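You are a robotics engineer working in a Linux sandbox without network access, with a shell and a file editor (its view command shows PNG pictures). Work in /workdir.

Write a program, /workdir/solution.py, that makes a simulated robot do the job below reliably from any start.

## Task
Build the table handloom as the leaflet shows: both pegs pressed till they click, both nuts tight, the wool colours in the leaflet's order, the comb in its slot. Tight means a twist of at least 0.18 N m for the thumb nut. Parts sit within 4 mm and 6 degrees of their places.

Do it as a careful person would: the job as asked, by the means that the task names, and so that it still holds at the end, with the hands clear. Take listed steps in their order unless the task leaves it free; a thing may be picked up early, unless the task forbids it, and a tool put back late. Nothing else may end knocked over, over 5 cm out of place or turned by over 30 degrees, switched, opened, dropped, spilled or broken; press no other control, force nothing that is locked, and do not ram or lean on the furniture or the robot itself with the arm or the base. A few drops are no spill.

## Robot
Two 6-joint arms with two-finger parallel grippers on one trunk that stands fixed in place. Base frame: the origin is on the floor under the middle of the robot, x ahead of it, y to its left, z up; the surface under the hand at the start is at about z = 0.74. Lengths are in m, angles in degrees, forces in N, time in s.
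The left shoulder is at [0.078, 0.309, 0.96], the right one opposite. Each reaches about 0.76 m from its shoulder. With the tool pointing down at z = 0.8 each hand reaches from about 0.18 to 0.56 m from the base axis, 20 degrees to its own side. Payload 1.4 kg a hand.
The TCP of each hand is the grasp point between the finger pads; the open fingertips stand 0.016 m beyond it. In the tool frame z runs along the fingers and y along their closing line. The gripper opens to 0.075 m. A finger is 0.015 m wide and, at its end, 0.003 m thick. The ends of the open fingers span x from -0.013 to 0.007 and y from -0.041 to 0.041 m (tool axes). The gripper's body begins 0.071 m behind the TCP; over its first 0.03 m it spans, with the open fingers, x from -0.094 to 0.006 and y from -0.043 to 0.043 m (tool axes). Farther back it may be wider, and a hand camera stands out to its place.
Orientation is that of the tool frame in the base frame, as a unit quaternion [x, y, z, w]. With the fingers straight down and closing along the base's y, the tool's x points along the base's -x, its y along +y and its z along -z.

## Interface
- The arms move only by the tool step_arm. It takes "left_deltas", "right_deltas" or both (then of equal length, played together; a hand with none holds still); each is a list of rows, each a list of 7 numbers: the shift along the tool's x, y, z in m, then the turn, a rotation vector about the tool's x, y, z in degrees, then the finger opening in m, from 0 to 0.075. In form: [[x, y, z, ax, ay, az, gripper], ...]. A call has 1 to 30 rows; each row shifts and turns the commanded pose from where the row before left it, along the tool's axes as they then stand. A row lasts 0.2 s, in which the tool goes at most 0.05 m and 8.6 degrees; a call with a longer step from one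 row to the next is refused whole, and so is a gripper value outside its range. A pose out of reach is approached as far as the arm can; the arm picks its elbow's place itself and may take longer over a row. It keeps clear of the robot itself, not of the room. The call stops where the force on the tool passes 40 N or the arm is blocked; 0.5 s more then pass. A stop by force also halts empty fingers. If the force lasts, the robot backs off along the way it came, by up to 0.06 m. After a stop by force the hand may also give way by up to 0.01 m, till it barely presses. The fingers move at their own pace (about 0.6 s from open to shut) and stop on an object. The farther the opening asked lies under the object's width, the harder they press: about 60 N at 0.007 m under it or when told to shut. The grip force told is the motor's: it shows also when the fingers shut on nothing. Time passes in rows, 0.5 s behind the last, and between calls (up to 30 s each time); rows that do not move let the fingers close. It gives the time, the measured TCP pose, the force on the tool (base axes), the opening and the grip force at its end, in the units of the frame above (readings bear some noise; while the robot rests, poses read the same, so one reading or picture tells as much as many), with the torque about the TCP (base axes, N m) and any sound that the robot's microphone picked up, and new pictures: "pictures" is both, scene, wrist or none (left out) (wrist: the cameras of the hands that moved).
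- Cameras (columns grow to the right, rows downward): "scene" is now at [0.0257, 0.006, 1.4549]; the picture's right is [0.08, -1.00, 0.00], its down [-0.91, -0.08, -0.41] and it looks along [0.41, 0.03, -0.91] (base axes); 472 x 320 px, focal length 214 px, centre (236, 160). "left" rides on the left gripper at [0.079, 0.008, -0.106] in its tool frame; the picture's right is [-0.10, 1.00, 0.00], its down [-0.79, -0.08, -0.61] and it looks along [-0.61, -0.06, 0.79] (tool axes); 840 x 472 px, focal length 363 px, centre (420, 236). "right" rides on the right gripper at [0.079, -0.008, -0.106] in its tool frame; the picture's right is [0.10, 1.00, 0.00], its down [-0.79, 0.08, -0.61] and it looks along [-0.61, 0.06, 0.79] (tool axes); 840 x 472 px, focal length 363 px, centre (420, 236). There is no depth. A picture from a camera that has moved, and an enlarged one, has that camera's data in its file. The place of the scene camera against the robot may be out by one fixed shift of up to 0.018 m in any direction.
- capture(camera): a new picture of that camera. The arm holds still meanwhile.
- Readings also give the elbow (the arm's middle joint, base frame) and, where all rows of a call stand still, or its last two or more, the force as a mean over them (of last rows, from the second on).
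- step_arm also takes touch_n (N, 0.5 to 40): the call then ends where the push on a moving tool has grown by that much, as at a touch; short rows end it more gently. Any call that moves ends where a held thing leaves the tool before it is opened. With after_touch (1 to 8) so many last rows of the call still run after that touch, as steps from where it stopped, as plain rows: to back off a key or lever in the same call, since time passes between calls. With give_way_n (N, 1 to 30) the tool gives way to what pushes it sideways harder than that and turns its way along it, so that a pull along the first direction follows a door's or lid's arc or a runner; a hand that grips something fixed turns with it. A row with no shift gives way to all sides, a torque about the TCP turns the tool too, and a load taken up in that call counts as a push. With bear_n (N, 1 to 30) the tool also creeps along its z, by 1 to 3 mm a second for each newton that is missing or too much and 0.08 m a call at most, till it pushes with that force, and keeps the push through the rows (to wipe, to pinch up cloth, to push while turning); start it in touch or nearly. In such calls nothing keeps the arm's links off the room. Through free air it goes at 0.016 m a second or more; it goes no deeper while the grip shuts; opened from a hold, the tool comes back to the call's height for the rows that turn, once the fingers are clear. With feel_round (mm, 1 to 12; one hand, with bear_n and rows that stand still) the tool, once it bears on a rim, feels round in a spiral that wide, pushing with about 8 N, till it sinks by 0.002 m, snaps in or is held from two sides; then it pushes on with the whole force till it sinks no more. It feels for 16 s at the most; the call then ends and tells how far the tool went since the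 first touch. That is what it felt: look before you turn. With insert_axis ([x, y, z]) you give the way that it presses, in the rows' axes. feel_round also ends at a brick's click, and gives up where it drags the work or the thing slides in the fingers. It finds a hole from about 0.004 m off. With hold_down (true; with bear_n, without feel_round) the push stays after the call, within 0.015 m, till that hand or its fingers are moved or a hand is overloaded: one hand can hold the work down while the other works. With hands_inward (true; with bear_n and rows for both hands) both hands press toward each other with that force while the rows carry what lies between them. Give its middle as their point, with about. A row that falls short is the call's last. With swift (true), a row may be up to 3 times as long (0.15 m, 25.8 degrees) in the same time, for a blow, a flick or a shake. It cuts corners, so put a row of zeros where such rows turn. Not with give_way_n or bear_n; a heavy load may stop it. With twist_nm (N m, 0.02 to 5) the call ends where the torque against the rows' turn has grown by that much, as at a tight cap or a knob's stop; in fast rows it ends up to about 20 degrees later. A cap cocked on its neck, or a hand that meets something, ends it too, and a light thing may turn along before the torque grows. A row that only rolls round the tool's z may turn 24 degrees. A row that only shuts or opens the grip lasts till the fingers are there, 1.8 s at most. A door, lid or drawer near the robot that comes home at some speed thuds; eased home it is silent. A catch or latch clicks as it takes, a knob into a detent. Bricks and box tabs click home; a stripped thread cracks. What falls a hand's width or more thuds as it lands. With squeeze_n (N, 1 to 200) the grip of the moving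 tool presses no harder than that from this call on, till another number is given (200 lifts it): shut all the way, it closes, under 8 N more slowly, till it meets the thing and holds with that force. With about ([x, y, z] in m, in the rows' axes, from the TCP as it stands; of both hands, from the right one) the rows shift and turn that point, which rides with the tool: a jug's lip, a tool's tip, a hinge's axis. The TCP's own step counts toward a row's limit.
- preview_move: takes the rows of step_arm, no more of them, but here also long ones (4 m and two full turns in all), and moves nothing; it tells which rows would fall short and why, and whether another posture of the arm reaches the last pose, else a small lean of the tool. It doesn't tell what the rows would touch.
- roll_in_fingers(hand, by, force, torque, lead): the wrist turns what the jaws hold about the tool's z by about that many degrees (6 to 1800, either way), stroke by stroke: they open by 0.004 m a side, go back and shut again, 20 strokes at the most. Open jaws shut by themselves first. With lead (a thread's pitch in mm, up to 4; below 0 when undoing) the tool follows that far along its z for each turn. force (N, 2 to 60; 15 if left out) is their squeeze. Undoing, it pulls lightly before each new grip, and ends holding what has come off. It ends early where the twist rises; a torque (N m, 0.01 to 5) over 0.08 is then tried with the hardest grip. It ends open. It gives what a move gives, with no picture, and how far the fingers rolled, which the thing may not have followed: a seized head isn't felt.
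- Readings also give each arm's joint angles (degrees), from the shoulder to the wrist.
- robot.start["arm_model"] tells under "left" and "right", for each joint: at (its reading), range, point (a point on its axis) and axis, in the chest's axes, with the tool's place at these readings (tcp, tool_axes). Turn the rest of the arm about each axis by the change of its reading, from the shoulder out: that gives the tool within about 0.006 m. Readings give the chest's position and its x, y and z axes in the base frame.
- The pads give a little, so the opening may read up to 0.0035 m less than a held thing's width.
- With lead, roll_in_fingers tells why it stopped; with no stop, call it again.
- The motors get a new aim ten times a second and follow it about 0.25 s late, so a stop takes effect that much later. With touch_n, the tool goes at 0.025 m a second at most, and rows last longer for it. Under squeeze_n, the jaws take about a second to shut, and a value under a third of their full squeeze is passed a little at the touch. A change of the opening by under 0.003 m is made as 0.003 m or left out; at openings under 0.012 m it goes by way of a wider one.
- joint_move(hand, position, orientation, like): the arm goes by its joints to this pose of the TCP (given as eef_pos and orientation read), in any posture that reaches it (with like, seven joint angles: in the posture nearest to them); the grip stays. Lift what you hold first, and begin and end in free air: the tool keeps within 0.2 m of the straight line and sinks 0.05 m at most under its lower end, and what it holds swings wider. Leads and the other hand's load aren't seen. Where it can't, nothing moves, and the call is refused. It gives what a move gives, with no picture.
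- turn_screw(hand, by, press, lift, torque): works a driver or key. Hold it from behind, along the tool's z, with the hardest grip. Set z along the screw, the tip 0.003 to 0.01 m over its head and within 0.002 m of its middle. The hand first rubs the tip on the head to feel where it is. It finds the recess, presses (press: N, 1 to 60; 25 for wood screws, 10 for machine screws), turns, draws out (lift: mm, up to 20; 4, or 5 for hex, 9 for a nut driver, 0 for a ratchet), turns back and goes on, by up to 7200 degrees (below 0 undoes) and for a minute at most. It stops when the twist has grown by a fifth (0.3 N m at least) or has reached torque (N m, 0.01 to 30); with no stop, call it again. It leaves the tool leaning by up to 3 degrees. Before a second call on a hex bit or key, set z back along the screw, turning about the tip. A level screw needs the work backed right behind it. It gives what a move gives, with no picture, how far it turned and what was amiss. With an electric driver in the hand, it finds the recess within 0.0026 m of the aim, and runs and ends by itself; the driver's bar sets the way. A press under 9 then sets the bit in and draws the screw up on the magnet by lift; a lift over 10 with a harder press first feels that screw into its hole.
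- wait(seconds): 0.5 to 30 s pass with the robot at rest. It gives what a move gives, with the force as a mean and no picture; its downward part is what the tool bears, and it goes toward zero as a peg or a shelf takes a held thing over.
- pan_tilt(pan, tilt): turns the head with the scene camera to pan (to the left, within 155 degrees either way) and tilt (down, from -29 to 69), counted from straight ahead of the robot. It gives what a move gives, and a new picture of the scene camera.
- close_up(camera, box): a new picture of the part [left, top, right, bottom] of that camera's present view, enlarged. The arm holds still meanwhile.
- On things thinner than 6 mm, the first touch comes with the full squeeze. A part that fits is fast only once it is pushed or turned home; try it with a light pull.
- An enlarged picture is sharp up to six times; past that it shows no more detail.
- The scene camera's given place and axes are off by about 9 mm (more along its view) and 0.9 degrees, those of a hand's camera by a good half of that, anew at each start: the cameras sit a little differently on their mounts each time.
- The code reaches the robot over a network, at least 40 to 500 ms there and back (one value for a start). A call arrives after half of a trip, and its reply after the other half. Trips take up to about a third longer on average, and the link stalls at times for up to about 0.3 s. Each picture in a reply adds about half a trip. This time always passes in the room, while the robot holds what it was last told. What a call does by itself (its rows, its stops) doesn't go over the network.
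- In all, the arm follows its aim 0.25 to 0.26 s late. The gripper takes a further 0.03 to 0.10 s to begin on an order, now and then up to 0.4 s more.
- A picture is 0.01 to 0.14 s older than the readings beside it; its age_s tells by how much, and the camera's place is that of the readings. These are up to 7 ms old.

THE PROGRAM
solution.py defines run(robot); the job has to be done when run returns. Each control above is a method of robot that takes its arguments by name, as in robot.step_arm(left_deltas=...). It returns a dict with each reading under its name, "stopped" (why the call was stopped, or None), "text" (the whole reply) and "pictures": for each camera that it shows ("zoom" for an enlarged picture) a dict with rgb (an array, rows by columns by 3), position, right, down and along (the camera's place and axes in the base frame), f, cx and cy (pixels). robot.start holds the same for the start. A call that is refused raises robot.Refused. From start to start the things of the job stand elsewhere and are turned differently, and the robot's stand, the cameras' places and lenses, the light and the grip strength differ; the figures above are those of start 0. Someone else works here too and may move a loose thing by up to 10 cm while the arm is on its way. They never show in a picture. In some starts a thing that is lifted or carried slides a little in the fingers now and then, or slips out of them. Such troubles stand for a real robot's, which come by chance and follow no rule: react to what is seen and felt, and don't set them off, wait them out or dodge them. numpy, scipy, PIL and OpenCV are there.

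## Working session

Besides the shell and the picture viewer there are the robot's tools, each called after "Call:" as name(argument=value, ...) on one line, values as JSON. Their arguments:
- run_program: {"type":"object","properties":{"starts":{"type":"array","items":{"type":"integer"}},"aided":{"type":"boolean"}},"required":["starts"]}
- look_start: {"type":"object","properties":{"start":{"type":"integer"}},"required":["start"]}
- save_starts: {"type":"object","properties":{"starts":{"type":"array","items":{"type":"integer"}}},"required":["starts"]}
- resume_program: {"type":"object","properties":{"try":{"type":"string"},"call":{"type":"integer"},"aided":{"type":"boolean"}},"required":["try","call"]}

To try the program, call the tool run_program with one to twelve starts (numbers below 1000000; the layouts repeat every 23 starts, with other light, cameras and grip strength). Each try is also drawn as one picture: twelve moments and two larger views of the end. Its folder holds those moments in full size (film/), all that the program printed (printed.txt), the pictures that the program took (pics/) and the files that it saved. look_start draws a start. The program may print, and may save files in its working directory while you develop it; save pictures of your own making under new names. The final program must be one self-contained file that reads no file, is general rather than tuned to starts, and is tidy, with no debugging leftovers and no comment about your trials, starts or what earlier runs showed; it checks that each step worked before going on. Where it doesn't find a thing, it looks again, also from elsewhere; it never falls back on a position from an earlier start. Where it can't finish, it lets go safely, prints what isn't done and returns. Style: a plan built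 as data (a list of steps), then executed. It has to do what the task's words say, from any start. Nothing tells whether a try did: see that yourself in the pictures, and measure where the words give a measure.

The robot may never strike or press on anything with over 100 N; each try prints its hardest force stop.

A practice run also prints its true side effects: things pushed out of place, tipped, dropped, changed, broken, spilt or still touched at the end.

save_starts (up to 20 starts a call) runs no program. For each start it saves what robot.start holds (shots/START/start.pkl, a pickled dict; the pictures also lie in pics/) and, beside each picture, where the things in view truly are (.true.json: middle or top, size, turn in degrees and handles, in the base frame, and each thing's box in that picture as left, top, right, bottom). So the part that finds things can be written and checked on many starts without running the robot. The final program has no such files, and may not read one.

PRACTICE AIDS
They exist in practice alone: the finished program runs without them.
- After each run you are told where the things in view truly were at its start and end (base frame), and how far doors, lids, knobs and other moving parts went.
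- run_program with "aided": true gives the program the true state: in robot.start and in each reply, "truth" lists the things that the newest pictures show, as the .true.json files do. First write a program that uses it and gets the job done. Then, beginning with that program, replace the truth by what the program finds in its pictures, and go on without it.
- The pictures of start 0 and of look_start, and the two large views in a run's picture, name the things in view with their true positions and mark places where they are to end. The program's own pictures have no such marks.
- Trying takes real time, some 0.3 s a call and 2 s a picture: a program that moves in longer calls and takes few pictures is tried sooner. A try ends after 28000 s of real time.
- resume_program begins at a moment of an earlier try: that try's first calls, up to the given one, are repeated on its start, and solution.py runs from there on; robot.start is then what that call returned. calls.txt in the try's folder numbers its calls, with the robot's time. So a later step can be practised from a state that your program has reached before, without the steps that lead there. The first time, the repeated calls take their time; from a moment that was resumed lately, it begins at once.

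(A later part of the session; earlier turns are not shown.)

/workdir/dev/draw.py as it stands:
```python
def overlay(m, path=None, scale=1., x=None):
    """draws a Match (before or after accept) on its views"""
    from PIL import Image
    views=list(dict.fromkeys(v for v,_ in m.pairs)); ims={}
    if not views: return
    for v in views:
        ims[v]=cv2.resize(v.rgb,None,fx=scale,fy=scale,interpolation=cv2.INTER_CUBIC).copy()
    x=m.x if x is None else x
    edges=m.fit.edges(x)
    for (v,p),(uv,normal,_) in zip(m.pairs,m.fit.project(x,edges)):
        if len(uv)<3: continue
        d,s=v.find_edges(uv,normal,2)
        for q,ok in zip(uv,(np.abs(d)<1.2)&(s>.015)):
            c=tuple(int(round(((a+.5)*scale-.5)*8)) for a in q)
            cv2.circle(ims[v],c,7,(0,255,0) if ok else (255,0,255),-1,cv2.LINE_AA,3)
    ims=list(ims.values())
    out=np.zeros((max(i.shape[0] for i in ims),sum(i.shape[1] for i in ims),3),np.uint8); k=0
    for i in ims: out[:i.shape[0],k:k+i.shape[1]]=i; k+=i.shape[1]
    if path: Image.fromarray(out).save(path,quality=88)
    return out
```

```bash
cd /workdir && wc -l src/*.py && ls dev && cat src/60_bench.py
```

```text
   104 src/10_math.py
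   242 src/20_shapes.py
   216 src/30_vision.py
    29 src/35_node.py
   246 src/40_arm.py
   163 src/50_world.py
   161 src/55_survey.py
   355 src/60_bench.py
   135 src/65_grips.py
   251 src/70_hands.py
   145 src/75_fitter.py
   291 src/80_builder.py
    33 src/90_plan.py
  2371 total
_all.py
body.py
body2.py
build.py
cams.pkl
draw.py
drop.py
dry.py
dry0.pkl
dry1.pkl
dry10.pkl
dry11.pkl
dry2.pkl
dry3.old
dry3.pkl
dry4.pkl
dry5.pkl
dry6.pkl
dry7.pkl
dry8.pkl
dry9.pkl
e1.py
e2.py
e3.py
e4.py
ed.py
err.pkl
fit.py
fitcomb.py
full.py
geo.pkl
geo.py
guard.py
hooks.py
kin.py
lib.py
m1.py
m10.py
m11.py
m2.py
m3.py
m4.py
m5.py
m6.py
m7.py
m8.py
m9.py
mot0.py
old
p1.py
p10.py
p2.py
p3.py
p4.py
p5.py
p6.py
p7.py
p8.py
p9.py
t.py
tfirst.py
tl.py
tlook.py
top.py
tr.py
truth.py
tsurvey.py
tw.py
tz.py
vis.py
# ---------------------------------------------------------------- the bench

class Obstacles:
    """What an arm has to keep clear of."""

    def __init__(self, entries):
        self.entries = entries
        self.middles = np.array([apply(T, shape.middle) for shape, T in entries])
        self.radii = np.array([shape.radius for shape, _ in entries])

    def clearance(self, bodies, enough=.03, least=-1.):
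        """How far the bodies are from all of them, told only between the least and what is enough."""
        room = enough
        for shape, T in bodies:
            apart = np.linalg.norm(self.middles - apply(T, shape.middle), axis=1) - self.radii - shape.radius
            for i in np.flatnonzero(apart < room):
                room = min(room, clearance(shape, T, *self.entries[i]))
                if room < least:
                    return room
        return room


class Route:
    """A search for a way by the joints: trees of free moves grow from both of its ends till they meet."""

    WEIGHTS = np.array([3, 3, 2.5, 1.3, 1.3, .8])

    def __init__(self, arm, goal, room, rng):
        self.kin, self.room, self.rng = arm.kin, room, rng
        self.margin, self.grace, self.barred = 0., 0., []
        self.poses = np.array([arm.T, goal])
        self.ends = self.kin.angles(np.array([arm.read, arm.reading_for(goal)]))
        self.rooms = np.array([room(T) for T in self.poses])
        self.offsets = [gap(self.kin.chain(q)[0], T) for q, T in zip(np.nan_to_num(self.ends), self.poses)]

    def apart(self, a, b):
        return np.linalg.norm((np.asarray(a) - b) * self.WEIGHTS, axis=-1)

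    def hand(self, q):
        shares = self.apart(self.ends[::-1], q) + 1e-9
        return nudge(self.kin.chain(q)[0], shares @ self.offsets / shares.sum())

    def steps(self, a, b):
        return np.linspace(a, b, int(self.apart(a, b) / .12) + 2)[1:]

    def clear(self, q):
        """Whether the arm has the margin of room at these angles. Near a tight end less will do, for the length of the grace."""
        if any(self.apart(q, bar) < min(.6, .7 * self.apart(self.ends, bar).min()) for bar in self.barred):
            return False
        T = self.hand(q)
        away = np.maximum(np.linalg.norm(self.poses[:, :3, 3] - T[:3, 3], axis=1) - self.grace, 0)
        needed = min(self.margin, *(self.rooms - .002 + .12 * away))
        return self.room(T, needed) >= needed

    def free(self, a, b):
        return all(self.clear(q) for q in self.rng.permutation(self.steps(a, b)))

    def grow(self, tree, target, most):
        """Extends the nearest branch toward the target by that many steps at most, and returns it."""
        branch = tree[np.argmin(self.apart([branch[-1] for branch in tree], target))]
        for q in itertools.takewhile(self.clear, self.steps(branch[-1], target)[:most]):
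            branch = branch + [q]
            tree.append(branch)
        return branch

    def target(self):
        """Angles somewhere beside the straight way, rather above it."""
        share, scatter = np.clip(self.rng.uniform(-.3, 1.3), 0, 1), self.rng.uniform(.02, .16)
        while True:
            T = self.kin.chain(self.ends[0] + share * (self.ends[1] - self.ends[0]))[0]
            T = nudge(T, scatter * self.rng.normal((-.3, 0, .6, 0, 0, 0), (1, 1, 1, 3, 3, 3)))
            if np.isfinite(self.kin.strain(T)):
                return self.kin.angles(T)
            share, scatter = self.rng.uniform(), self.rng.uniform(.02, .3)

    def shorten(self, way):
        for _ in range(40):
            i, j = np.sort(self.rng.integers(len(way), size=2))
            if self.apart(way[i:j], way[i + 1:j + 1]).sum() > self.apart(way[i], way[j]) + .05 and self.free(way[i], way[j]):
                way = np.vstack([way[:i + 1], self.steps(way[i], way[j]), way[j + 1:]])
        return way

    def find(self, margin, grace):
        self.margin, self.grace, trees = margin, grace, [[[q]] for q in self.ends]
        if np.isnan(self.ends).any():
            return [self.poses[1]]
        if self.free(*self.ends):
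            return [self.hand(q) for q in self.steps(*self.ends)]
        for nth in range(500):
            one = self.grow(trees[nth % 2], self.target(), 5)
            two = self.grow(trees[1 - nth % 2], one[-1], None)
            if self.apart(one[-1], two[-1]) < 1e-6:
                way = np.array(one[:-1] + two[::-1])[::-1 if nth % 2 else 1]
                return [self.hand(q) for q in self.shorten(way)[1:]]
        return None


class Bench:
    """The robot with its picture of the work: it looks, and it moves the hands clear of things."""

    TRUNK = (Shape().box((-.2, .08), (-.07, .07), (.5, 1.6), False).box((-.2, .155), (-.45, .45), (.5, .9), False)
             .box((0, .12), (.24, .36), (.9, 1), False).box((0, .12), (-.36, -.24), (.9, 1), False))
    LEAFLET = Shape().solid(corners((.70, .9), (-.36, .2), (TABLE,)) + corners((.76, .9), (-.36, .2), (1.1,)), False)

    def __init__(self, robot, kit):
        self.robot, self.rng = robot, np.random.default_rng(0)
        self.arms = [Arm(robot, side) for side in ('left', 'right')]
        self.parts = [Part(*entry) for entry in kit]
        self.base = self.parts[0]
        self.head = self.survey = None
        self.edge = 0.   # how far ahead the table begins
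        self.furniture = [(self.TRUNK, SAME), (self.LEAFLET, SAME)]

    def other(self, arm):
        return self.arms[arm is self.arms[0]]

    @property
    def known(self):
        return [part for part in self.parts if all(node.rel is not None for node in part.line())]

    @property
    def lost(self):
        return [part for part in self.parts if part.rel is None]

    # Looking

    def screens(self, lens):
        """What may stand between a camera and a part."""
        out = [(part, part.shape, SAME, .0005 if part.fitted else .001) for part in self.known]
        for arm in self.arms:
            own = lens.parent is arm
            out.append((arm, arm.gripper(camera=not own), SAME, .0008 if own else .003))
            out += [(arm, shape, inv(arm.T) @ T, 0) for shape, T in arm.limbs(arm.T)[:2 if own else 4]]
        return out

    def match(self, views, wanted=()):
        """Fits all known parts to the views; wanted ones that fit poorly are sought a little farther off."""
        pairs = [(view, part) for view in views for part in self.known if view.lens.shows(view, part)]
        match = Match(pairs, self.screens)
        for part in wanted:
            (count, share), rel = match.share(part), part.rel
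            if match.doubts(part) and match.seek(part):
                second = Match(pairs, self.screens)
                if second.share(part)[1] > share + .05 and np.prod(second.share(part)) > .9 * count * share:
                    match = second
                else:
                    part.rel = rel
        return match

    def look(self, views, *wanted):
        """Fits what the views show. If the wanted parts are among it, the fit is taken over and returned."""
        match = self.match(views, wanted)
        if all(match.sees(part) for part in wanted):
            return match.accept()
        return None

    def take_stock(self):
        """Finds the parts on the table. They set the head's camera right, as they all lie level."""
        for arm in self.arms:
            self.travel(arm, arm.home)
        self.head = Lens(self.robot, 'scene', self.robot.pan_tilt(pan=0, tilt=58)['pictures']['scene'])
        self.survey = Survey(self.head)
        for part in self.parts:
            part.lose()
        for part in self.parts:
            self.survey.find(part, self.known, self.screens)
        if self.base not in self.known:
            raise Trouble('the base is not to be seen')
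        self.head.root = spread(5, .4)
        for part in self.known:
            part.put(None, part.T, (20, 20, .5), (.3, .3, 2), part.middle)
        Match([(self.survey.view, part) for part in self.known], None, (6, 4, 3, 2, 2, 2)).accept()
        for part in self.known:
            part.lay(part.T)
        self.head.root = Node.root
        self.edge = self.survey.near_edge(self.base.middle[1])
        beside = min(part.middle[1] for part in self.known) - .09
        self.furniture[2:] = [(Shape().box((.3, .75), (beside - .3, beside), (TABLE, TABLE + .06), False), SAME)]

    def watch(self, arm, focus, eye, coming=()):
        """Sets the hand where its camera sees the focus from another side than that eye, clear of the other hand's poses to come."""
        other = self.other(arm)
        coming = list(coming) or [other.T]
        poses = [hand_pose(yaw, pitch, focus) @ shift(x, 0, -z) for yaw in range(-180, 180, 15) for pitch in range(-20, 80, 10)
                 for x, z in ((0, .08), (-.03, .11), (0, .14), (0, .2), (.02, .26))]
        x, y, z = apply(inv(arm.T), focus)
        staying = [arm.T] * int(.05 < z < .27 and -.03 < x < .02 and abs(y) < .06)
        poses = np.array(staying + poses)
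        eyes = (poses @ arm.lens.rel)[:, :3, 3]
        sights, distances = unit(eyes - focus), np.linalg.norm(eyes - focus, axis=1)
        costs = arm.strain(poses) + (sights @ unit(eye - focus)) ** 2 + 3 * (sights[:, 2] - .45) ** 2 + 3 * distances
        costs += .04 * np.nan_to_num(np.linalg.norm((arm.kin.angles(poses) - arm.kin.angles(arm.read)) * Route.WEIGHTS, axis=1))
        costs[:len(staying)] -= .3
        bodies = [body for T in coming for body in self.bodies(other, T, min(other.width + .02, .075))]
        obstacles, cloud = Obstacles(self.fixtures() + bodies), focus + np.array(corners((-.012, .012), (-.012, .012), (0, .015)))
        screens = self.fixtures() + [(other.gripper(), coming[-1])] + other.limbs(coming[-1])
        found = []
        for i in np.argsort(costs):
            if costs[i] >= min([9] + [cost + .2 for cost, _ in found]):
                break
            if self.room(arm, poses[i], obstacles, .02) >= .02:
                hidden = np.zeros(len(cloud), bool)
                for shape, T in screens + arm.limbs(poses[i])[:2]:
                    hidden |= shape.hides(apply(inv(T), cloud), apply(inv(T), eyes[i]), -.001)
                found.append((costs[i] + 2 * hidden.mean(), i))
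        for _, i in sorted(found)[:3]:
            path = self.route(arm, poses[i])
            if path:
                return self.check(arm, arm.follow(path))
        self.travel(arm, arm.home)

    def suits(self, part, T, tilt, views, whole):
        """Fits a lost part to the views, near that pose and within about that tilt of it: the merit and the pose."""
        pairs = [(view, part) for view in views]
        part.lay(T, 4 + tilt / 3, 6 + tilt / 3, tilt)
        part.leeway = part.root
        match = Match(pairs, self.screens, wide=False)
        if tilt > 10 and match.seek(part):
            match = Match(pairs, self.screens, wide=False)
        T = match.poses(match.x)[part]
        part.lose()
        shares = [share for view, (count, share) in zip(views, match.quality)
                  if count > .45 * len(part.shape.outline((inv(T) @ view.lens.T)[:3, 3])[0])]
        free = self.on_table(part, T) and Obstacles(self.fixtures()).clearance([(part.shape, T)]) > -.005
        return np.mean(shares) - .004 * tilt if shares and free and not whole.belies(part, T) else 0, T

    def examine(self, part, poses):
        """Looks from near by whether the part lies in one of these poses, level or leaning, and notes the one that suits best."""
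        part.lay(poses[0])
        focus = part.middle
        arm = self.arms[int(focus[1] < 0)]
        self.watch(arm, focus + UP * .01, self.head.T[:3, 3])
        views = [arm.lens.view(part.points, .06), self.head.view(part.points, .03)]
        part.lose()
        whole = Survey(arm.lens, arm.lens.view())
        self.look([whole.view, views[1]])
        for tilts in ((.4, 6, 16), (.4, 6)):
            merit, T = max((self.suits(part, T, tilt, views, whole) for T in poses for tilt in tilts), key=lambda fit: fit[0])
            poses = [T] + [nudge(T, np.r_[0, 0, 0, np.pi * axis], apply(T, part.shape.middle)) for axis in T[:3, :3].T]
        if merit > .68:
            part.lay(T, 3, 3, 1.5)

    def on_table(self, part, T):
        return self.edge < apply(T, part.shape.middle)[0] < self.LEAFLET.skin[:, 0].min()

    def find(self, survey):
        """Examines the likeliest places that the survey shows for the lost parts, which may lie any way or lean on something."""
        leads = [(part, 3 - leaning, sum((way[:3] for way in survey.guesses(part, self.known, self.screens, leaning)), []))
                 for leaning in (False, True) for part in self.lost]
        for part, tries, guesses in leads:
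            poses = [T for merit, T, _ in sorted(guesses, key=lambda guess: -guess[0]) if merit > .3 and self.on_table(part, T)]
            for _ in range(tries):
                if poses and part in self.lost:
                    near = [norm(apply(T, part.shape.middle) - apply(poses[0], part.shape.middle)) < .05 for T in poses]
                    self.examine(part, list(itertools.compress(poses, near))[:8])
                    poses = [T for T, tried in zip(poses, near) if not tried]

    def search(self):
        """With the hands out of the way, looks which parts have moved. Lost ones are sought from the head, then from the hands."""
        for arm in self.arms:
            self.travel(arm, arm.home)
        self.survey = Survey(self.head)
        match = self.match([self.survey.view])
        loose = [part for part in self.known if not part.fitted and part is not self.base]
        if match.misses(self.base, .55):
            if not self.survey.find(self.base, []):
                raise Trouble('the base is not to be seen')
            match = self.look([self.survey.view])
        for part in loose:
            if match.misses(part, .55):
                part.lose()
        self.find(self.survey)
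        middle = np.minimum(self.base.middle, (.4, np.inf, TABLE))
        for (x, y, pitch), arm in itertools.product(((.08, .2, 10), (-.03, .21, 0), (.03, .4, 5)), self.arms):
            lookout = hand_pose(0, pitch, middle + (x, y * arm.sign, .2))
            if self.lost and arm.strain(lookout) < np.inf:
                arm.opening = .075
                self.travel(arm, lookout)
                view = arm.lens.view()
                self.look([view])
                self.find(Survey(arm.lens, view))
                self.travel(arm, arm.home)

    def know_hand(self, arm):
        """Finds where the hand's camera sits from how it sees the fingers, then how far the hand is off its readings."""
        own = [part.middle for part in self.known if part.middle[1] * arm.sign > self.base.middle[1] * arm.sign + .15]
        y = np.mean(own, 0)[1] if own else .3 * arm.sign
        self.travel(arm, hand_pose(0, 10, (.4, y, .88)))
        view, fingers = arm.lens.view(), Part('fingers', shape=finger_outline(arm.width))
        fingers.put(arm, arm.T, 0, 0)
        Match([(view, fingers)]).accept()
        arm.lens.root = Node.root
        self.look([view])
        x, y, _ = self.base.middle
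        self.travel(arm, hand_pose(-25 * arm.sign, 25, (min(x - .1, .46), y + .07 * arm.sign, .87)))
        self.look([arm.lens.view()], self.base)

    # Moving about

    def fixtures(self, *spared):
        """Shapes and poses of all that stands still."""
        return [(part.shape, part.T) for part in self.known if part not in spared and not part.carrier] + self.furniture

    @staticmethod
    def bodies(arm, T, width=None):
        """Shapes and poses of the hand at T, what it holds and its arm."""
        return [(arm.gripper(width), T)] + ([(arm.held.shape, T @ arm.held.rel)] if arm.held else []) + arm.limbs(T)[1:]

    def obstacles(self, arm):
        other = self.other(arm)
        return Obstacles(self.fixtures() + self.bodies(other, other.T) + other.limbs(other.T)[:1])

    def room(self, arm, T, obstacles, least=-1.):
        """How much room the arm has at T on its way. What it holds has to stay over the table."""
        bodies = self.bodies(arm, T)
        height = min(apply(U, shape.skin)[:, 2].min() for shape, U in bodies) - TABLE - .02
        over_table = apply(T @ arm.held.rel, arm.held.shape.middle)[0] - self.edge - .03 if arm.held else np.inf
        own = [clearance(*bodies[0], *upper_arm) + .012 for upper_arm in arm.limbs(T)[:1]]
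        return min(height, over_table, *own, obstacles.clearance(bodies, least=least))

    def route(self, arm, goal):
        """Poses on a free way to the goal that the robot says it can go, or None if there is none."""
        obstacles = self.obstacles(arm)
        route = Route(arm, goal, lambda T, least=-1.: self.room(arm, T, obstacles, least), self.rng)
        for _ in range(4):
            path = route.find(.022, 0) or route.find(.02, .05) or route.find(.012, .1)
            barred = arm.barred(path) if path else []
            if not barred:
                return path
            route.barred += list(arm.kin.angles(barred))
        return None

    def travel(self, arm, goal):
        if norm(gap(arm.T, goal) * (1, 1, 1, .2, .2, .2)) < .01:
            return
        other = self.other(arm)
        idle = not (other.held or other.grasped) and norm(gap(other.T, other.home)[:3]) > .05
        crowded = idle and Obstacles(self.bodies(other, other.T)).clearance(self.bodies(arm, goal)) < .03
        path = None if crowded else self.route(arm, goal)
        if path is None and idle:
            other.follow(self.route(other, other.home) or [other.T])
            path = self.route(arm, goal)
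        if path is None:
            raise Trouble(f'the {arm.side} hand has no free way')
        self.check(arm, arm.follow(path))

    @staticmethod
    def check(arm, reply):
        """Makes sure that a move ran to its end and that the hand still holds what it held."""
        if arm.held and not arm.holding:
            raise Missing(arm.held)
        if reply['stopped']:
            raise Trouble(f'the {arm.side} arm was stopped: {reply["stopped"]}')
```

```bash
cd /workdir && cat dev/hooks.py dev/full.py dev/build.py dev/drop.py
```

```text
# ================================================================ development hooks
import pickle, base64, zlib, time, os, sys, traceback
np.set_printoptions(precision=1,suppress=True,linewidth=200)
MM=np.array([1e3,1e3,1e3,57.3,57.3,57.3])
class Counter:
    def __init__(s,robot,n=0): s.r,s.n,s.start,s.Refused=robot,n,robot.start,robot.Refused; s.truth={}
    def __getattr__(s,k):
        if k.startswith('__'): raise AttributeError(k)
        f=getattr(s.r,k)
        def call(*a,**kw):
            s.n+=1
            try: r=f(*a,**kw)
            except s.Refused as e:
                log('REFUSED',k,str(e)[:300]); raise
            opts={a:b for a,b in kw.items() if 'deltas' not in a and a!='box'}
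            if k in('step_arm','roll_in_fingers') and (opts or r['stopped']) or 'out of reach' in r['text'] and k=='step_arm' or 'sound' in r['text'] or 'heard' in r['text']:
                log('  call',s.n,k,opts,'|',' / '.join(l for l in r['text'].split('\n') if not l.startswith(('left_','right_','left joints','right joints','chest','head pan','pictures','clock')))[:400])
            s.last=r
            return r
        return call
ROBOT=None; LOG=None; T00=time.time()
def log(*a):
    global LOG
    if LOG is None: LOG=open('log.txt','w')
    print('[%d]'%(ROBOT.n if ROBOT else 0),*a,file=LOG,flush=True)
class Pk(pickle.Pickler):
    def persistent_id(s,o):
        if isinstance(o,Counter): return 'robot'
        if isinstance(o,Shape):
            for k,v in SHAPES.items():
                if v is o: return 'shape:'+k
        if isinstance(o,type) and globals().get(o.__name__) is o: return 'class:'+o.__name__
class Unpk(pickle.Unpickler):
    def persistent_load(s,i): return ROBOT if i=='robot' else SHAPES[i[6:]] if i.startswith('shape:') else globals()[i[6:]]
def checkpoint(bench,tag,say=1):
    for a in bench.arms: a.shapes={}
    for l in [a.lens for a in bench.arms]+[bench.head]:
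        if l: l.frame.rgb=None; l.frame.cache={}
    sv,gr,job=bench.survey,bench.grips,bench.job; bench.survey=bench.grips=bench.job=None
    with open('ck_%03d_%s.pkl'%(ROBOT.n,tag),'wb') as f: Pk(f).dump((ROBOT.n,bench))
    bench.survey,bench.grips,bench.job=sv,gr,job
    if say: log('=== checkpoint',tag,'real %.0fs cpu %.0fs'%(time.time()-T00,time.process_time()))
def restore(robot):
    global ROBOT
    ROBOT=Counter(robot)
    if not CHECKPOINT: return None
    import io
    ROBOT.n,bench=Unpk(io.BytesIO(zlib.decompress(base64.b64decode(CHECKPOINT)))).load()
    bench.grips={kind: Grips.at(p) for kind,p in PINCHES.items()}
    return bench
_look=Bench.look
def look(self,views,*wanted):
    before={n:n.rel for n in self.arms+self.known}
    name='%03d'%ROBOT.n
    if SAVE_VIEWS:
        pickle.dump([dict(png=cv2.imencode('.png',v.rgb)[1],f=v.f,c=v.c,lens=v.lens.name) for v in views],open('v%s.pkl'%name,'wb')); checkpoint(self,'look',0)
    m=self.match(views,wanted); ok=all(m.sees(p) for p in wanted)
    if m.pairs: overlay(m,'o%s.jpg'%name)
    if ok: m.accept()
    log('look',name,[v.lens.name for v in views],'OK' if ok else 'FAILED','|',' '.join('%s:%s=%d/%.2f'%(v.lens.name[0],p.name.split()[0],*q) for (v,p),q in zip(m.pairs,m.quality) if q[0]>=15 and (p in wanted or p.carrier or p is self.base or q[1]<.7)))
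    if ok: log('     ',' '.join('%s%s'%(getattr(n,'side',None) or n.name.split()[0],gap(T,n.rel)*MM) for n,T in before.items() if n in m.nodes and (n in wanted or n in self.arms or n.carrier or n is self.base)))
    return m if ok else None
Bench.look=look
SAVE_VIEWS=True

def lg(arm,tag=''):
    log('   ',tag,arm.side,'read-aim',gap(arm.aim,arm.read)*MM,'F',arm.force,'w %.1f'%(arm.width*1e3))

# ---- dev wrapper: the whole plan with log and checkpoints
_offset=Fitter.offset
def offset(self,part,goal):
    e=_offset(self,part,goal); log('   offset',part.name,e*MM); return e
Fitter.offset=offset
_recover=Builder.recover
def recover(self,trouble):
    log('!!! TROUBLE',repr(trouble),' <- '.join('%s:%d'%(f.name,f.lineno) for f in traceback.extract_tb(trouble.__traceback__)[::-1][:5])); TROUBLES.append('%d %s'%(ROBOT.n,str(trouble).replace('the ','').replace(' is not where it was','?')[:48]))
    try: _recover(self,trouble)
    except Exception as e:
        log('!!! in recovery',repr(e),' <- '.join('%s:%d'%(f.name,f.lineno) for f in traceback.extract_tb(e.__traceback__)[::-1][:5])); raise
    log('recovered; unknown:',[p.name for p in self.parts if p not in self.known])
Builder.recover=recover
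_pinch=Hands.pinch
def pinch(self,arm,part,grip,force=60):
    try: _pinch(self,arm,part,grip,force)
    finally: log('   pinch',arm.side,part.name,'tilt %d'%angle(arm.T[:3,2],-UP),'width %.1f of %.1f'%(arm.width*1e3,grip.widths[0]*1e3))
Hands.pinch=pinch
_confirm=Fitter.confirm
def confirm(self):
    part,goal,name=self.job; ok=_confirm(self)
    log('   confirm',name,ok,gap(goal(),part.T)*MM if part.rel is not None else None); return ok
Fitter.confirm=confirm
_wring=Builder.wring
def wring(self,arm,hand):
    send=arm.send; tw=[arm.torque[2]]
    def s2(*a,**k):
        r=send(*a,**k); tw.append(arm.torque[2]); return r
    arm.send=s2
    try: ok=_wring(self,arm,hand)
    finally: del arm.send
    log('   wring',ok,' '.join('%.2f'%t for t in tw)); return ok
Builder.wring=wring
_route=Bench.route
def route(self,arm,goal):
    t=time.process_time(); p=_route(self,arm,goal); t=time.process_time()-t
    if t>3 or p is None or len(p)>70: log('   route',arm.side,'%.0fs'%t,p and len(p))
    return p
Bench.route=route
_examine=Bench.examine
def examine(self,part,poses):
    log('   examine',part.name,[(tuple(int(v) for v in T[:3,3]*1000),tuple(int(round(v)) for v in T[2,:3])) for T in poses])
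    _examine(self,part,poses)
    log('   examined',part.name,None if part.rel is None else (part.middle*1000,part.T[2,:3]*10))
Bench.examine=examine
_set_down=Hands.set_down
def set_down(self,part,station):
    ok=_set_down(self,part,station); log('   set_down',part.name,ok,part.middle*1000); return ok
Hands.set_down=set_down
_barred=Arm.barred
def barred(self,poses):
    r=_barred(self,poses)
    if r: log('   BARRED',self.side,len(poses),ROBOT.last['text'][:170])
    return r
Arm.barred=barred
TROUBLES=[]
LAST=99
def leaflet(b):
    from PIL import Image
    Image.fromarray(b.survey.view.rgb).save('survey.jpg',quality=85)
    u,v=b.head.frame.pixel(apply(inv(b.head.T),(.74,b.base.middle[1]-.13,.8)))
    Image.fromarray(stitch([b.head.picture([float(a) for a in (u+k*84-85,v-30,u+k*84,v+27.6)]) for k in (0,1)])['rgb']).save('leaflet.png')
def run(robot):
    b=restore(robot)
    if b is None: b=Builder(ROBOT,KIT); b.nth=0
    else:
        b.survey=Survey(b.head)
    try:
        while b.nth<min(len(PLAN),LAST):
            step=PLAN[b.nth]; log('##### STEP',b.nth,step)
            try: b.carry_out(*step)
            except (Trouble,robot.Refused) as e:
                log('GAVE UP',traceback.format_exc()); b.stand_down(); print('Stopped at',b.nth,step,e); break
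            if b.nth==0: log('edge',b.edge); log('unknown:',[p.name for p in b.parts if p not in b.known])
            b.nth+=1; checkpoint(b,'s%02d'%b.nth)
    except Exception:
        log(traceback.format_exc()); print(traceback.format_exc()[-300:])
    print('calls',ROBOT.n,'real %.0f'%(time.time()-T00),'troubles',TROUBLES)
"""usage: build.py [checkpoint.pkl] [extra dev files...]  -> solution.py"""
import glob,sys,base64,zlib
src=''.join(open(f).read() for f in sorted(glob.glob('/workdir/src/*.py')))
args=sys.argv[1:]
if args:
    ck=[a for a in args if a.endswith('.pkl')]
    src+='\nCHECKPOINT=%r\n'%(base64.b64encode(zlib.compress(open(ck[0],'rb').read())).decode() if ck else '')
    for f in ['/workdir/dev/draw.py','/workdir/dev/hooks.py']+[a for a in args if a.endswith('.py')]: src+='\n'+open(f).read()
open('/workdir/solution.py','w').write(src.rstrip()+'\n')
compile(src,'solution.py','exec')

# ---- dev: lets parts fall on the way
DROP_P=.3; DROP_SEED=0; DROP_KINDS=None
_DR={}
_travel=Bench.travel
def travel(self,arm,goal):
    if 'rng' not in _DR: _DR['rng']=np.random.default_rng([DROP_SEED,int(abs(self.robot.start['left_eef_pos'][1])*1e5),int(self.robot.start['pictures']['scene']['rgb'].sum())%9973])
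    rng,part=_DR['rng'],arm.held
    if part and part not in _DR and (DROP_KINDS is None or part.kind in DROP_KINDS):
        _DR[part]=1
        if rng.uniform()<DROP_P:
            path=self.route(arm,goal)
            if path:
                arm.follow(path[:rng.integers(len(path))+1]); where=apply(inv(self.base.T),part.middle)
                arm.grip(min(arm.width+.014,.075)); r=arm.grip(0.)
                log('DROPPED',part.name,'at (loom frame)',where*1000,'width %.1f'%(arm.width*1e3)); TROUBLES.append('D:'+part.name.split()[-1])
                self.check(arm,r)
    return _travel(self,arm,goal)
Bench.travel=travel
```

```bash
cd /workdir && cat src/10_math.py src/30_vision.py src/35_node.py
```

```text
"""Builds the table handloom.

The arms read their own pose only roughly, so every part is found, measured in the fingers and
steered home by fitting its edges to pictures. The work is a list of steps (PLAN) that run() carries out.
"""
import contextlib
import itertools
import re

import cv2
import numpy as np
from scipy.spatial import ConvexHull
from scipy.spatial.transform import Rotation

TABLE = .74          # height of the table top; all poses are told in a frame that has it level there
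TRAY = .006          # height of a tray's floor over the table
X, Y, UP = np.eye(3)
SAME = np.eye(4)


class Trouble(Exception):
    """A step did not come out as it should."""


class Missing(Trouble):
    """A part is not where it was believed to be."""

    def __init__(self, part):
        super().__init__(f'the {part.name} is not where it was')
        self.part = part


# ---------------------------------------------------------------- poses

def unit(v):
    v = np.asarray(v, float)
    return v / np.maximum(np.linalg.norm(v, axis=-1, keepdims=True), 1e-12)


def skew(v):
    return np.array([[0, -v[2], v[1]], [v[2], 0, -v[0]], [-v[1], v[0], 0]])


def rot(v):
    return cv2.Rodrigues(np.array(v, float))[0]


def rotvec(R):
    return Rotation.from_matrix(R).as_rotvec()


def pose(R=np.eye(3), p=(0, 0, 0)):
    T = np.eye(4)
    T[:3, :3], T[:3, 3] = R, p
    return T


def shift(x=0., y=0., z=0.):
    return pose(p=(x, y, z))


def turn(axis, degrees):
    return pose(rot(np.eye(3)['xyz'.index(axis)] * np.radians(degrees)))


def inv(T):
    return pose(T[:3, :3].T, -T[:3, :3].T @ T[:3, 3])


def apply(T, P):
    return np.asarray(P, float) @ T[:3, :3].T + T[:3, 3]


def nudge(T, e, pivot=None):
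    """T shifted by e[:3] and turned by e[3:] about the pivot (its own origin if none), in the outer axes."""
    R, pivot = rot(e[3:]), T[:3, 3] if pivot is None else pivot
    return pose(R @ T[:3, :3], pivot + R @ (T[:3, 3] - pivot) + e[:3])


def gap(A, B):
    """The nudge that takes pose A to pose B."""
    return np.r_[B[:3, 3] - A[:3, 3], rotvec(B[:3, :3] @ A[:3, :3].T)]


def norm(v):
    return float(np.linalg.norm(v))


def angle(a, b):
    return float(np.degrees(np.arccos(np.clip(unit(a) @ unit(b), -1, 1))))


def between(A, B, step, degrees):
    """Poses on the straight way from A (left out) to B."""
    e = gap(A, B)
    n = int(max(1, np.ceil(norm(e[:3]) / step), np.ceil(np.degrees(norm(e[3:])) / degrees)))
    return [nudge(A, e * (i + 1) / n) for i in range(n)]


def hand_pose(yaw, pitch, p):
    """Fingers pointing down at p, then pitched forward and yawed."""
    return shift(*p) @ turn('z', yaw) @ turn('y', 180 - pitch)


# ---------------------------------------------------------------- pictures

class View:
    """One picture with its camera."""

    def __init__(self, picture):
        self.rgb = picture['rgb']
        axes = np.array([picture[k] for k in ('right', 'down', 'along')], float).T
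        self.T = pose(Rotation.from_matrix(axes).as_matrix(), picture['position'])
        self.f, self.c = picture['f'], np.array([picture['cx'], picture['cy']]) - .5
        self.size = np.array(self.rgb.shape[1::-1])
        self.cache = {}

    def pixel(self, P):
        """Where points in the camera's frame show."""
        P = np.asarray(P)
        return self.c + self.f * P[..., :2] / np.maximum(P[..., 2:], .005)

    def inside(self, uv, border=3):
        return ((uv > border) & (uv < self.size - 1 - border)).all(-1)

    def tones(self, blur):
        """Brightness and two colour differences, the colours stressed so that shadows count for less."""
        if blur not in self.cache:
            mix = np.array([[1 / 3, 1 / 3, 1 / 3], [1.6, 0, -1.6], [-1.2, 2.4, -1.2]], np.float32)
            self.cache[blur] = cv2.transform(cv2.GaussianBlur(self.rgb.astype(np.float32), (0, 0), blur), mix)
        return self.cache[blur]

    def slopes(self, blur):
        """Each pixel's edge as a vector with twice the edge's angle and a length of up to one."""
        if ('slopes', blur) not in self.cache:
            tones = self.tones(blur)
            light = cv2.GaussianBlur(tones[..., 0], (0, 0), 2 * blur) + 14
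            gx, gy = (cv2.Sobel(tones, cv2.CV_32F, *d, ksize=3, scale=1 / 8) for d in ((1, 0), (0, 1)))
            xx, yy, xy = (np.einsum('ijk,ijk->ij', a, b) for a, b in ((gx, gx), (gy, gy), (gx, gy)))
            slope = np.sqrt(xx + yy + 1e-9)
            weight = 1 / (slope + light * np.float32(.05 / blur)) / slope
            self.cache['slopes', blur] = np.dstack([(xx - yy) * weight, 2 * xy * weight])
        return self.cache['slopes', blur]

    @staticmethod
    def sample(image, uv):
        flat = uv.reshape(-1, uv.shape[-2], 2).astype(np.float32)
        out = [cv2.remap(image, flat[i:i + 30000], None, cv2.INTER_LINEAR, borderMode=cv2.BORDER_REPLICATE)
               for i in range(0, len(flat), 30000)]
        return np.concatenate(out).reshape(*uv.shape[:-1], -1)

    def edge_scores(self, uv, normal, blur):
        """How well points lie on edges of the picture that have their normals: from -1 to 1."""
        m, nx, ny = self.sample(self.slopes(blur), uv), normal[..., 0], normal[..., 1]
        return (m[..., 0] * (nx * nx - ny * ny) + m[..., 1] * 2 * nx * ny) * self.inside(uv)

    def find_edges(self, uv, normal, reach):
        """The way along each normal to the likeliest edge in the picture, and that edge's strength."""
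        step = max(.5, reach / 12)
        s = np.arange(-int(reach / step) - 2, int(reach / step) + 3) * step
        along = normal[:, ::-1] * [1, -1]
        line = uv[:, None] + s[None, :, None] * normal[:, None]
        image = self.tones(.8 if reach < 9 else 1.5)
        profile = sum(self.sample(image, line + k * along[:, None]) for k in (-2, -1, 0, 1, 2)) / 5
        g = np.linalg.norm(profile[:, 2:] - profile[:, :-2], axis=2) / (2 * step) / (profile[..., :1].mean(1) + 14)
        s, mid, before, after = s[2:-2], g[:, 1:-1], g[:, :-2], g[:, 2:]
        merit = (mid >= before) * (mid > after) * mid / (mid + .06) * np.exp(-1.2 * (s / reach) ** 2)
        i, k = np.arange(len(uv)), merit.argmax(1)
        m, a, b = mid[i, k], before[i, k], after[i, k]
        offset = s[k] + step * np.clip(.5 * (b - a) / np.maximum(2 * m - a - b, 1e-9), -.5, .5)
        return offset, np.where(merit[i, k] > 0, m, 0)


def stitch(tiles):
    """One picture made of enlargements of the same view."""
    f = tiles[0]['f']
    spans = np.array([[(np.array(c) - (t['cx'], t['cy'])) * f / t['f'] for c in ((0, 0), t['rgb'].shape[1::-1])] for t in tiles])
    low = spans[:, 0].min(0)
    size = tuple(int(n) for n in spans[:, 1].max(0) - low)
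    total, weight = np.zeros((size[1], size[0], 3), np.float32), np.zeros((size[1], size[0], 1), np.float32)
    for t, (corner, _) in zip(tiles, spans):
        k = f / t['f']
        M = np.c_[k * np.eye(2), corner - low + (k - 1) / 2]
        total += cv2.warpAffine(t['rgb'].astype(np.float32), M, size)
        weight += cv2.warpAffine(np.ones(t['rgb'].shape[:2], np.float32), M, size)[..., None]
    return dict(tiles[0], rgb=(total / np.maximum(weight, 1e-3)).astype(np.uint8), cx=-low[0], cy=-low[1])


def image_normals(P, D):
    """Normals, in the picture, of edges through P along D (camera frame)."""
    d = D[..., :2] - P[..., :2] * D[..., 2:] / np.maximum(P[..., 2:], .005)
    return unit(d[..., ::-1] * [1, -1])


class Fit:
    """Finds the unknowns x, in units of their prior spread, at which shapes' edges meet the pictures' edges.

    sights lists (view, shape, group); the shapes of a group are expected to be off by about the same way.
    place(x) gives each sight's pose in its camera's frame.
    blockers(x) gives, for each sight, a list of (shape, pose in the camera's frame, margin) that may hide it.
    """

    def __init__(self, sights, place, size, blockers=None):
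        self.sights, self.place, self.size, self.blockers = sights, place, size, blockers

    def edges(self, x, border=3):
        """For each sight, the edge points that should show."""
        out = []
        blockers = self.blockers(x) if self.blockers else [[]] * len(self.sights)
        for (view, shape, _), T, others in zip(self.sights, self.place(x), blockers):
            P, D, W = shape.outline(inv(T)[:3, 3])
            C = apply(T, P)
            keep = view.inside(view.pixel(C), border) & (C[:, 2] > .02)
            C -= .003 * unit(C)   # what a part rests on does not hide it
            for other, U, margin in others:
                if keep.any():
                    V = inv(U)
                    keep[keep] = ~other.hides(apply(V, C[keep]), V[:3, 3], margin)
            out.append((P[keep], D[keep], W[keep]))
        return out

    def project(self, x, edges):
        """For each sight: pixels, normals and how the pixels move with x."""
        poses = np.array(self.place(x))
        change = np.array([np.array(self.place(x + 1e-3 * e)) - poses for e in np.eye(self.size)])[:, :, :3] * 1e3
        out = []
        for i, ((view, _, _), T, (P, D, _)) in enumerate(zip(self.sights, poses, edges)):
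            C = apply(T, P)
            C[:, 2] = np.maximum(C[:, 2], .005)
            dC = (change[:, i] @ np.c_[P, np.ones(len(P))].T).T
            J = view.f / C[:, 2, None, None] * (dC[:, :2] - (C[:, :2] / C[:, 2:])[..., None] * dC[:, 2:])
            out.append((view.pixel(C), image_normals(C, D @ T[:3, :3].T), J))
        return out

    def step(self, x, A, weight, d, scales, noise):
        dx = np.zeros(self.size)
        for scale in scales:
            k = weight / (1 + ((d - A @ dx) / scale) ** 2) ** 2 / noise ** 2
            H = A.T @ (A * k[:, None]) + np.eye(self.size)
            dx = np.linalg.solve(H, A.T @ (k * d) - x)
        return x + dx, np.linalg.inv(H)

    def starts(self, count, draws):
        """Places to begin from: for each group, then for its halves, the shift that suits its edges best is sought.

        With draws, that is tried for so many random turns and sizes of the whole picture, if these are in doubt.
        """
        zero = np.zeros(self.size)
        found = self.project(zero, self.edges(zero, -15))
        groups = {}
        for (view, _, group), entry in zip(self.sights, found):
            groups.setdefault((group, view), []).append(entry)
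        groups = [(view, *(np.concatenate(a) for a in zip(*entries))) for (_, view), entries in groups.items()]
        for view, uv, normal, J in list(groups):
            if len(uv) > 60 and np.ptp(uv, axis=0).max() > 200:
                along = uv[:, np.ptp(uv, axis=0).argmax()]
                groups += [(view, uv[k], normal[k], J[k]) for k in (along < along.mean(), along >= along.mean())]
        groups, beams = [group for group in groups if len(group[1]) >= 12], [(0., zero, np.eye(self.size))]
        if draws:
            J = np.vstack([J - J.mean(0) for *_, J in groups[:1]] + [np.zeros((1, 2, self.size))]).reshape(-1, self.size)
            _, pixels, ways = np.linalg.svd(J / np.sqrt(len(J) / 2), full_matrices=False)
            ways = ways[:4][pixels[:4] > 3]
            beams = [(0., 1.3 * x @ ways, np.eye(self.size)) for x in np.random.default_rng(0).normal(size=(draws * len(ways), len(ways)))]
        for view, uv, normal, J in groups:
            every = len(uv) // 200 + 1
            uv, normal, J = uv[::every], normal[::every], J[::every]
            grown = []
            for merit, x, cov in beams:
                M = J.mean(0)
                spread = M @ cov @ M.T + 4 * np.eye(2)
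                span = min(3.5 * np.sqrt(np.linalg.eigvalsh(spread)[1]), 160)
                blur = 1.5 if span < 25 else 2.5 if span < 70 else 4.
                ticks = np.arange(-int(span / blur), int(span / blur) + 1) * blur
                grid = np.stack(np.meshgrid(ticks, ticks), -1)
                score = view.edge_scores(uv + J @ x + grid[:, :, None], normal, blur).mean(-1)
                score = score - .012 * np.einsum('...i,ij,...j', grid, np.linalg.inv(spread), grid)
                score = score.astype(np.float32)
                peaks = np.argwhere(score >= cv2.dilate(score, np.ones((3, 3))))
                gain = cov @ M.T @ np.linalg.inv(spread)
                for i, j in sorted(peaks, key=lambda p: -score[tuple(p)])[:count]:
                    grown.append((merit + score[i, j] * min(1, len(uv) / 60), x + gain @ grid[i, j], cov - gain @ M @ cov))
            beams = sorted(grown, key=lambda b: -b[0])[:count]
        return [x for _, x, _ in beams]

    def refine(self, x, reaches=(12, 8, 5, 3, 2, 2)):
        """Returns x, its covariance and, for each sight, the number of edge points and the share that matched."""
        for turn_, reach in enumerate(reaches):
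            if turn_ % 2 == 0:
                edges = self.edges(x)
            rows, weights, offsets, quality = [np.zeros((0, self.size))], [[]], [[]], []
            for (view, _, _), (_, _, W), (uv, normal, J) in zip(self.sights, edges, self.project(x, edges)):
                if len(uv) < 3:
                    quality.append((0, 0.))
                    continue
                d, strength = view.find_edges(uv, normal, reach)
                rows.append(np.einsum('pi,pik->pk', normal, J))
                weights.append(W * strength / (strength + .03) * (strength > .008) * min(1, 60 / len(uv)))
                offsets.append(d)
                quality.append((len(uv), float(np.mean((np.abs(d) < 1.2) & (strength > .015)))))
            x, cov = self.step(x, np.vstack(rows), np.concatenate(weights), np.concatenate(offsets),
                               np.array([1, .6, .4, .3]) * reach, .5 + .15 * reach)
        return x, cov, quality

    @staticmethod
    def mean_share(quality):
        return sum(min(count, 80) * share for count, share in quality) / max(sum(min(count, 80) for count, _ in quality), 1)

    def solve(self, wide):
        """The best fit from several starts; if that is poor, from those of a wide search as well."""
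        best = -np.inf,
        for count, draws, enough in [(3, 0, .82), (5, 25, .86)][:1 + wide]:
            for start in self.starts(count, draws) if best[0] < enough else []:
                x, cov, quality = self.refine(start)
                merit = self.mean_share(quality) - .001 * x @ x
                best = max(best, (merit, x, cov, quality), key=lambda b: b[0])
                if merit > enough:
                    break
        return best[1:]


# ---------------------------------------------------------------- what is where

def spread(mm, degrees, lever=(0, 0, 0)):
    """A square root of a pose's covariance; the turns are about a point that lies the lever behind its origin."""
    M = np.eye(6)
    M[:3, 3:] = -skew(lever)
    sizes = np.r_[np.ones(3) * mm / 1000, np.radians(np.ones(3) * degrees)]
    return (M * sizes)[:, sizes > 0]


class Node:
    """Something with a pose (rel) on a parent, or in the room if it has none, and a doubt about that pose."""

    parent, rel, root = None, None, np.zeros((6, 0))

    @property
    def T(self):
        return self.rel if self.parent is None else self.parent.T @ self.rel

    def line(self):
        return (self.parent.line() if self.parent else []) + [self]

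    def doubt(self):
        return self.root

    def learn(self, root, x, cov):
        self.rel = nudge(self.rel, root @ x)
```

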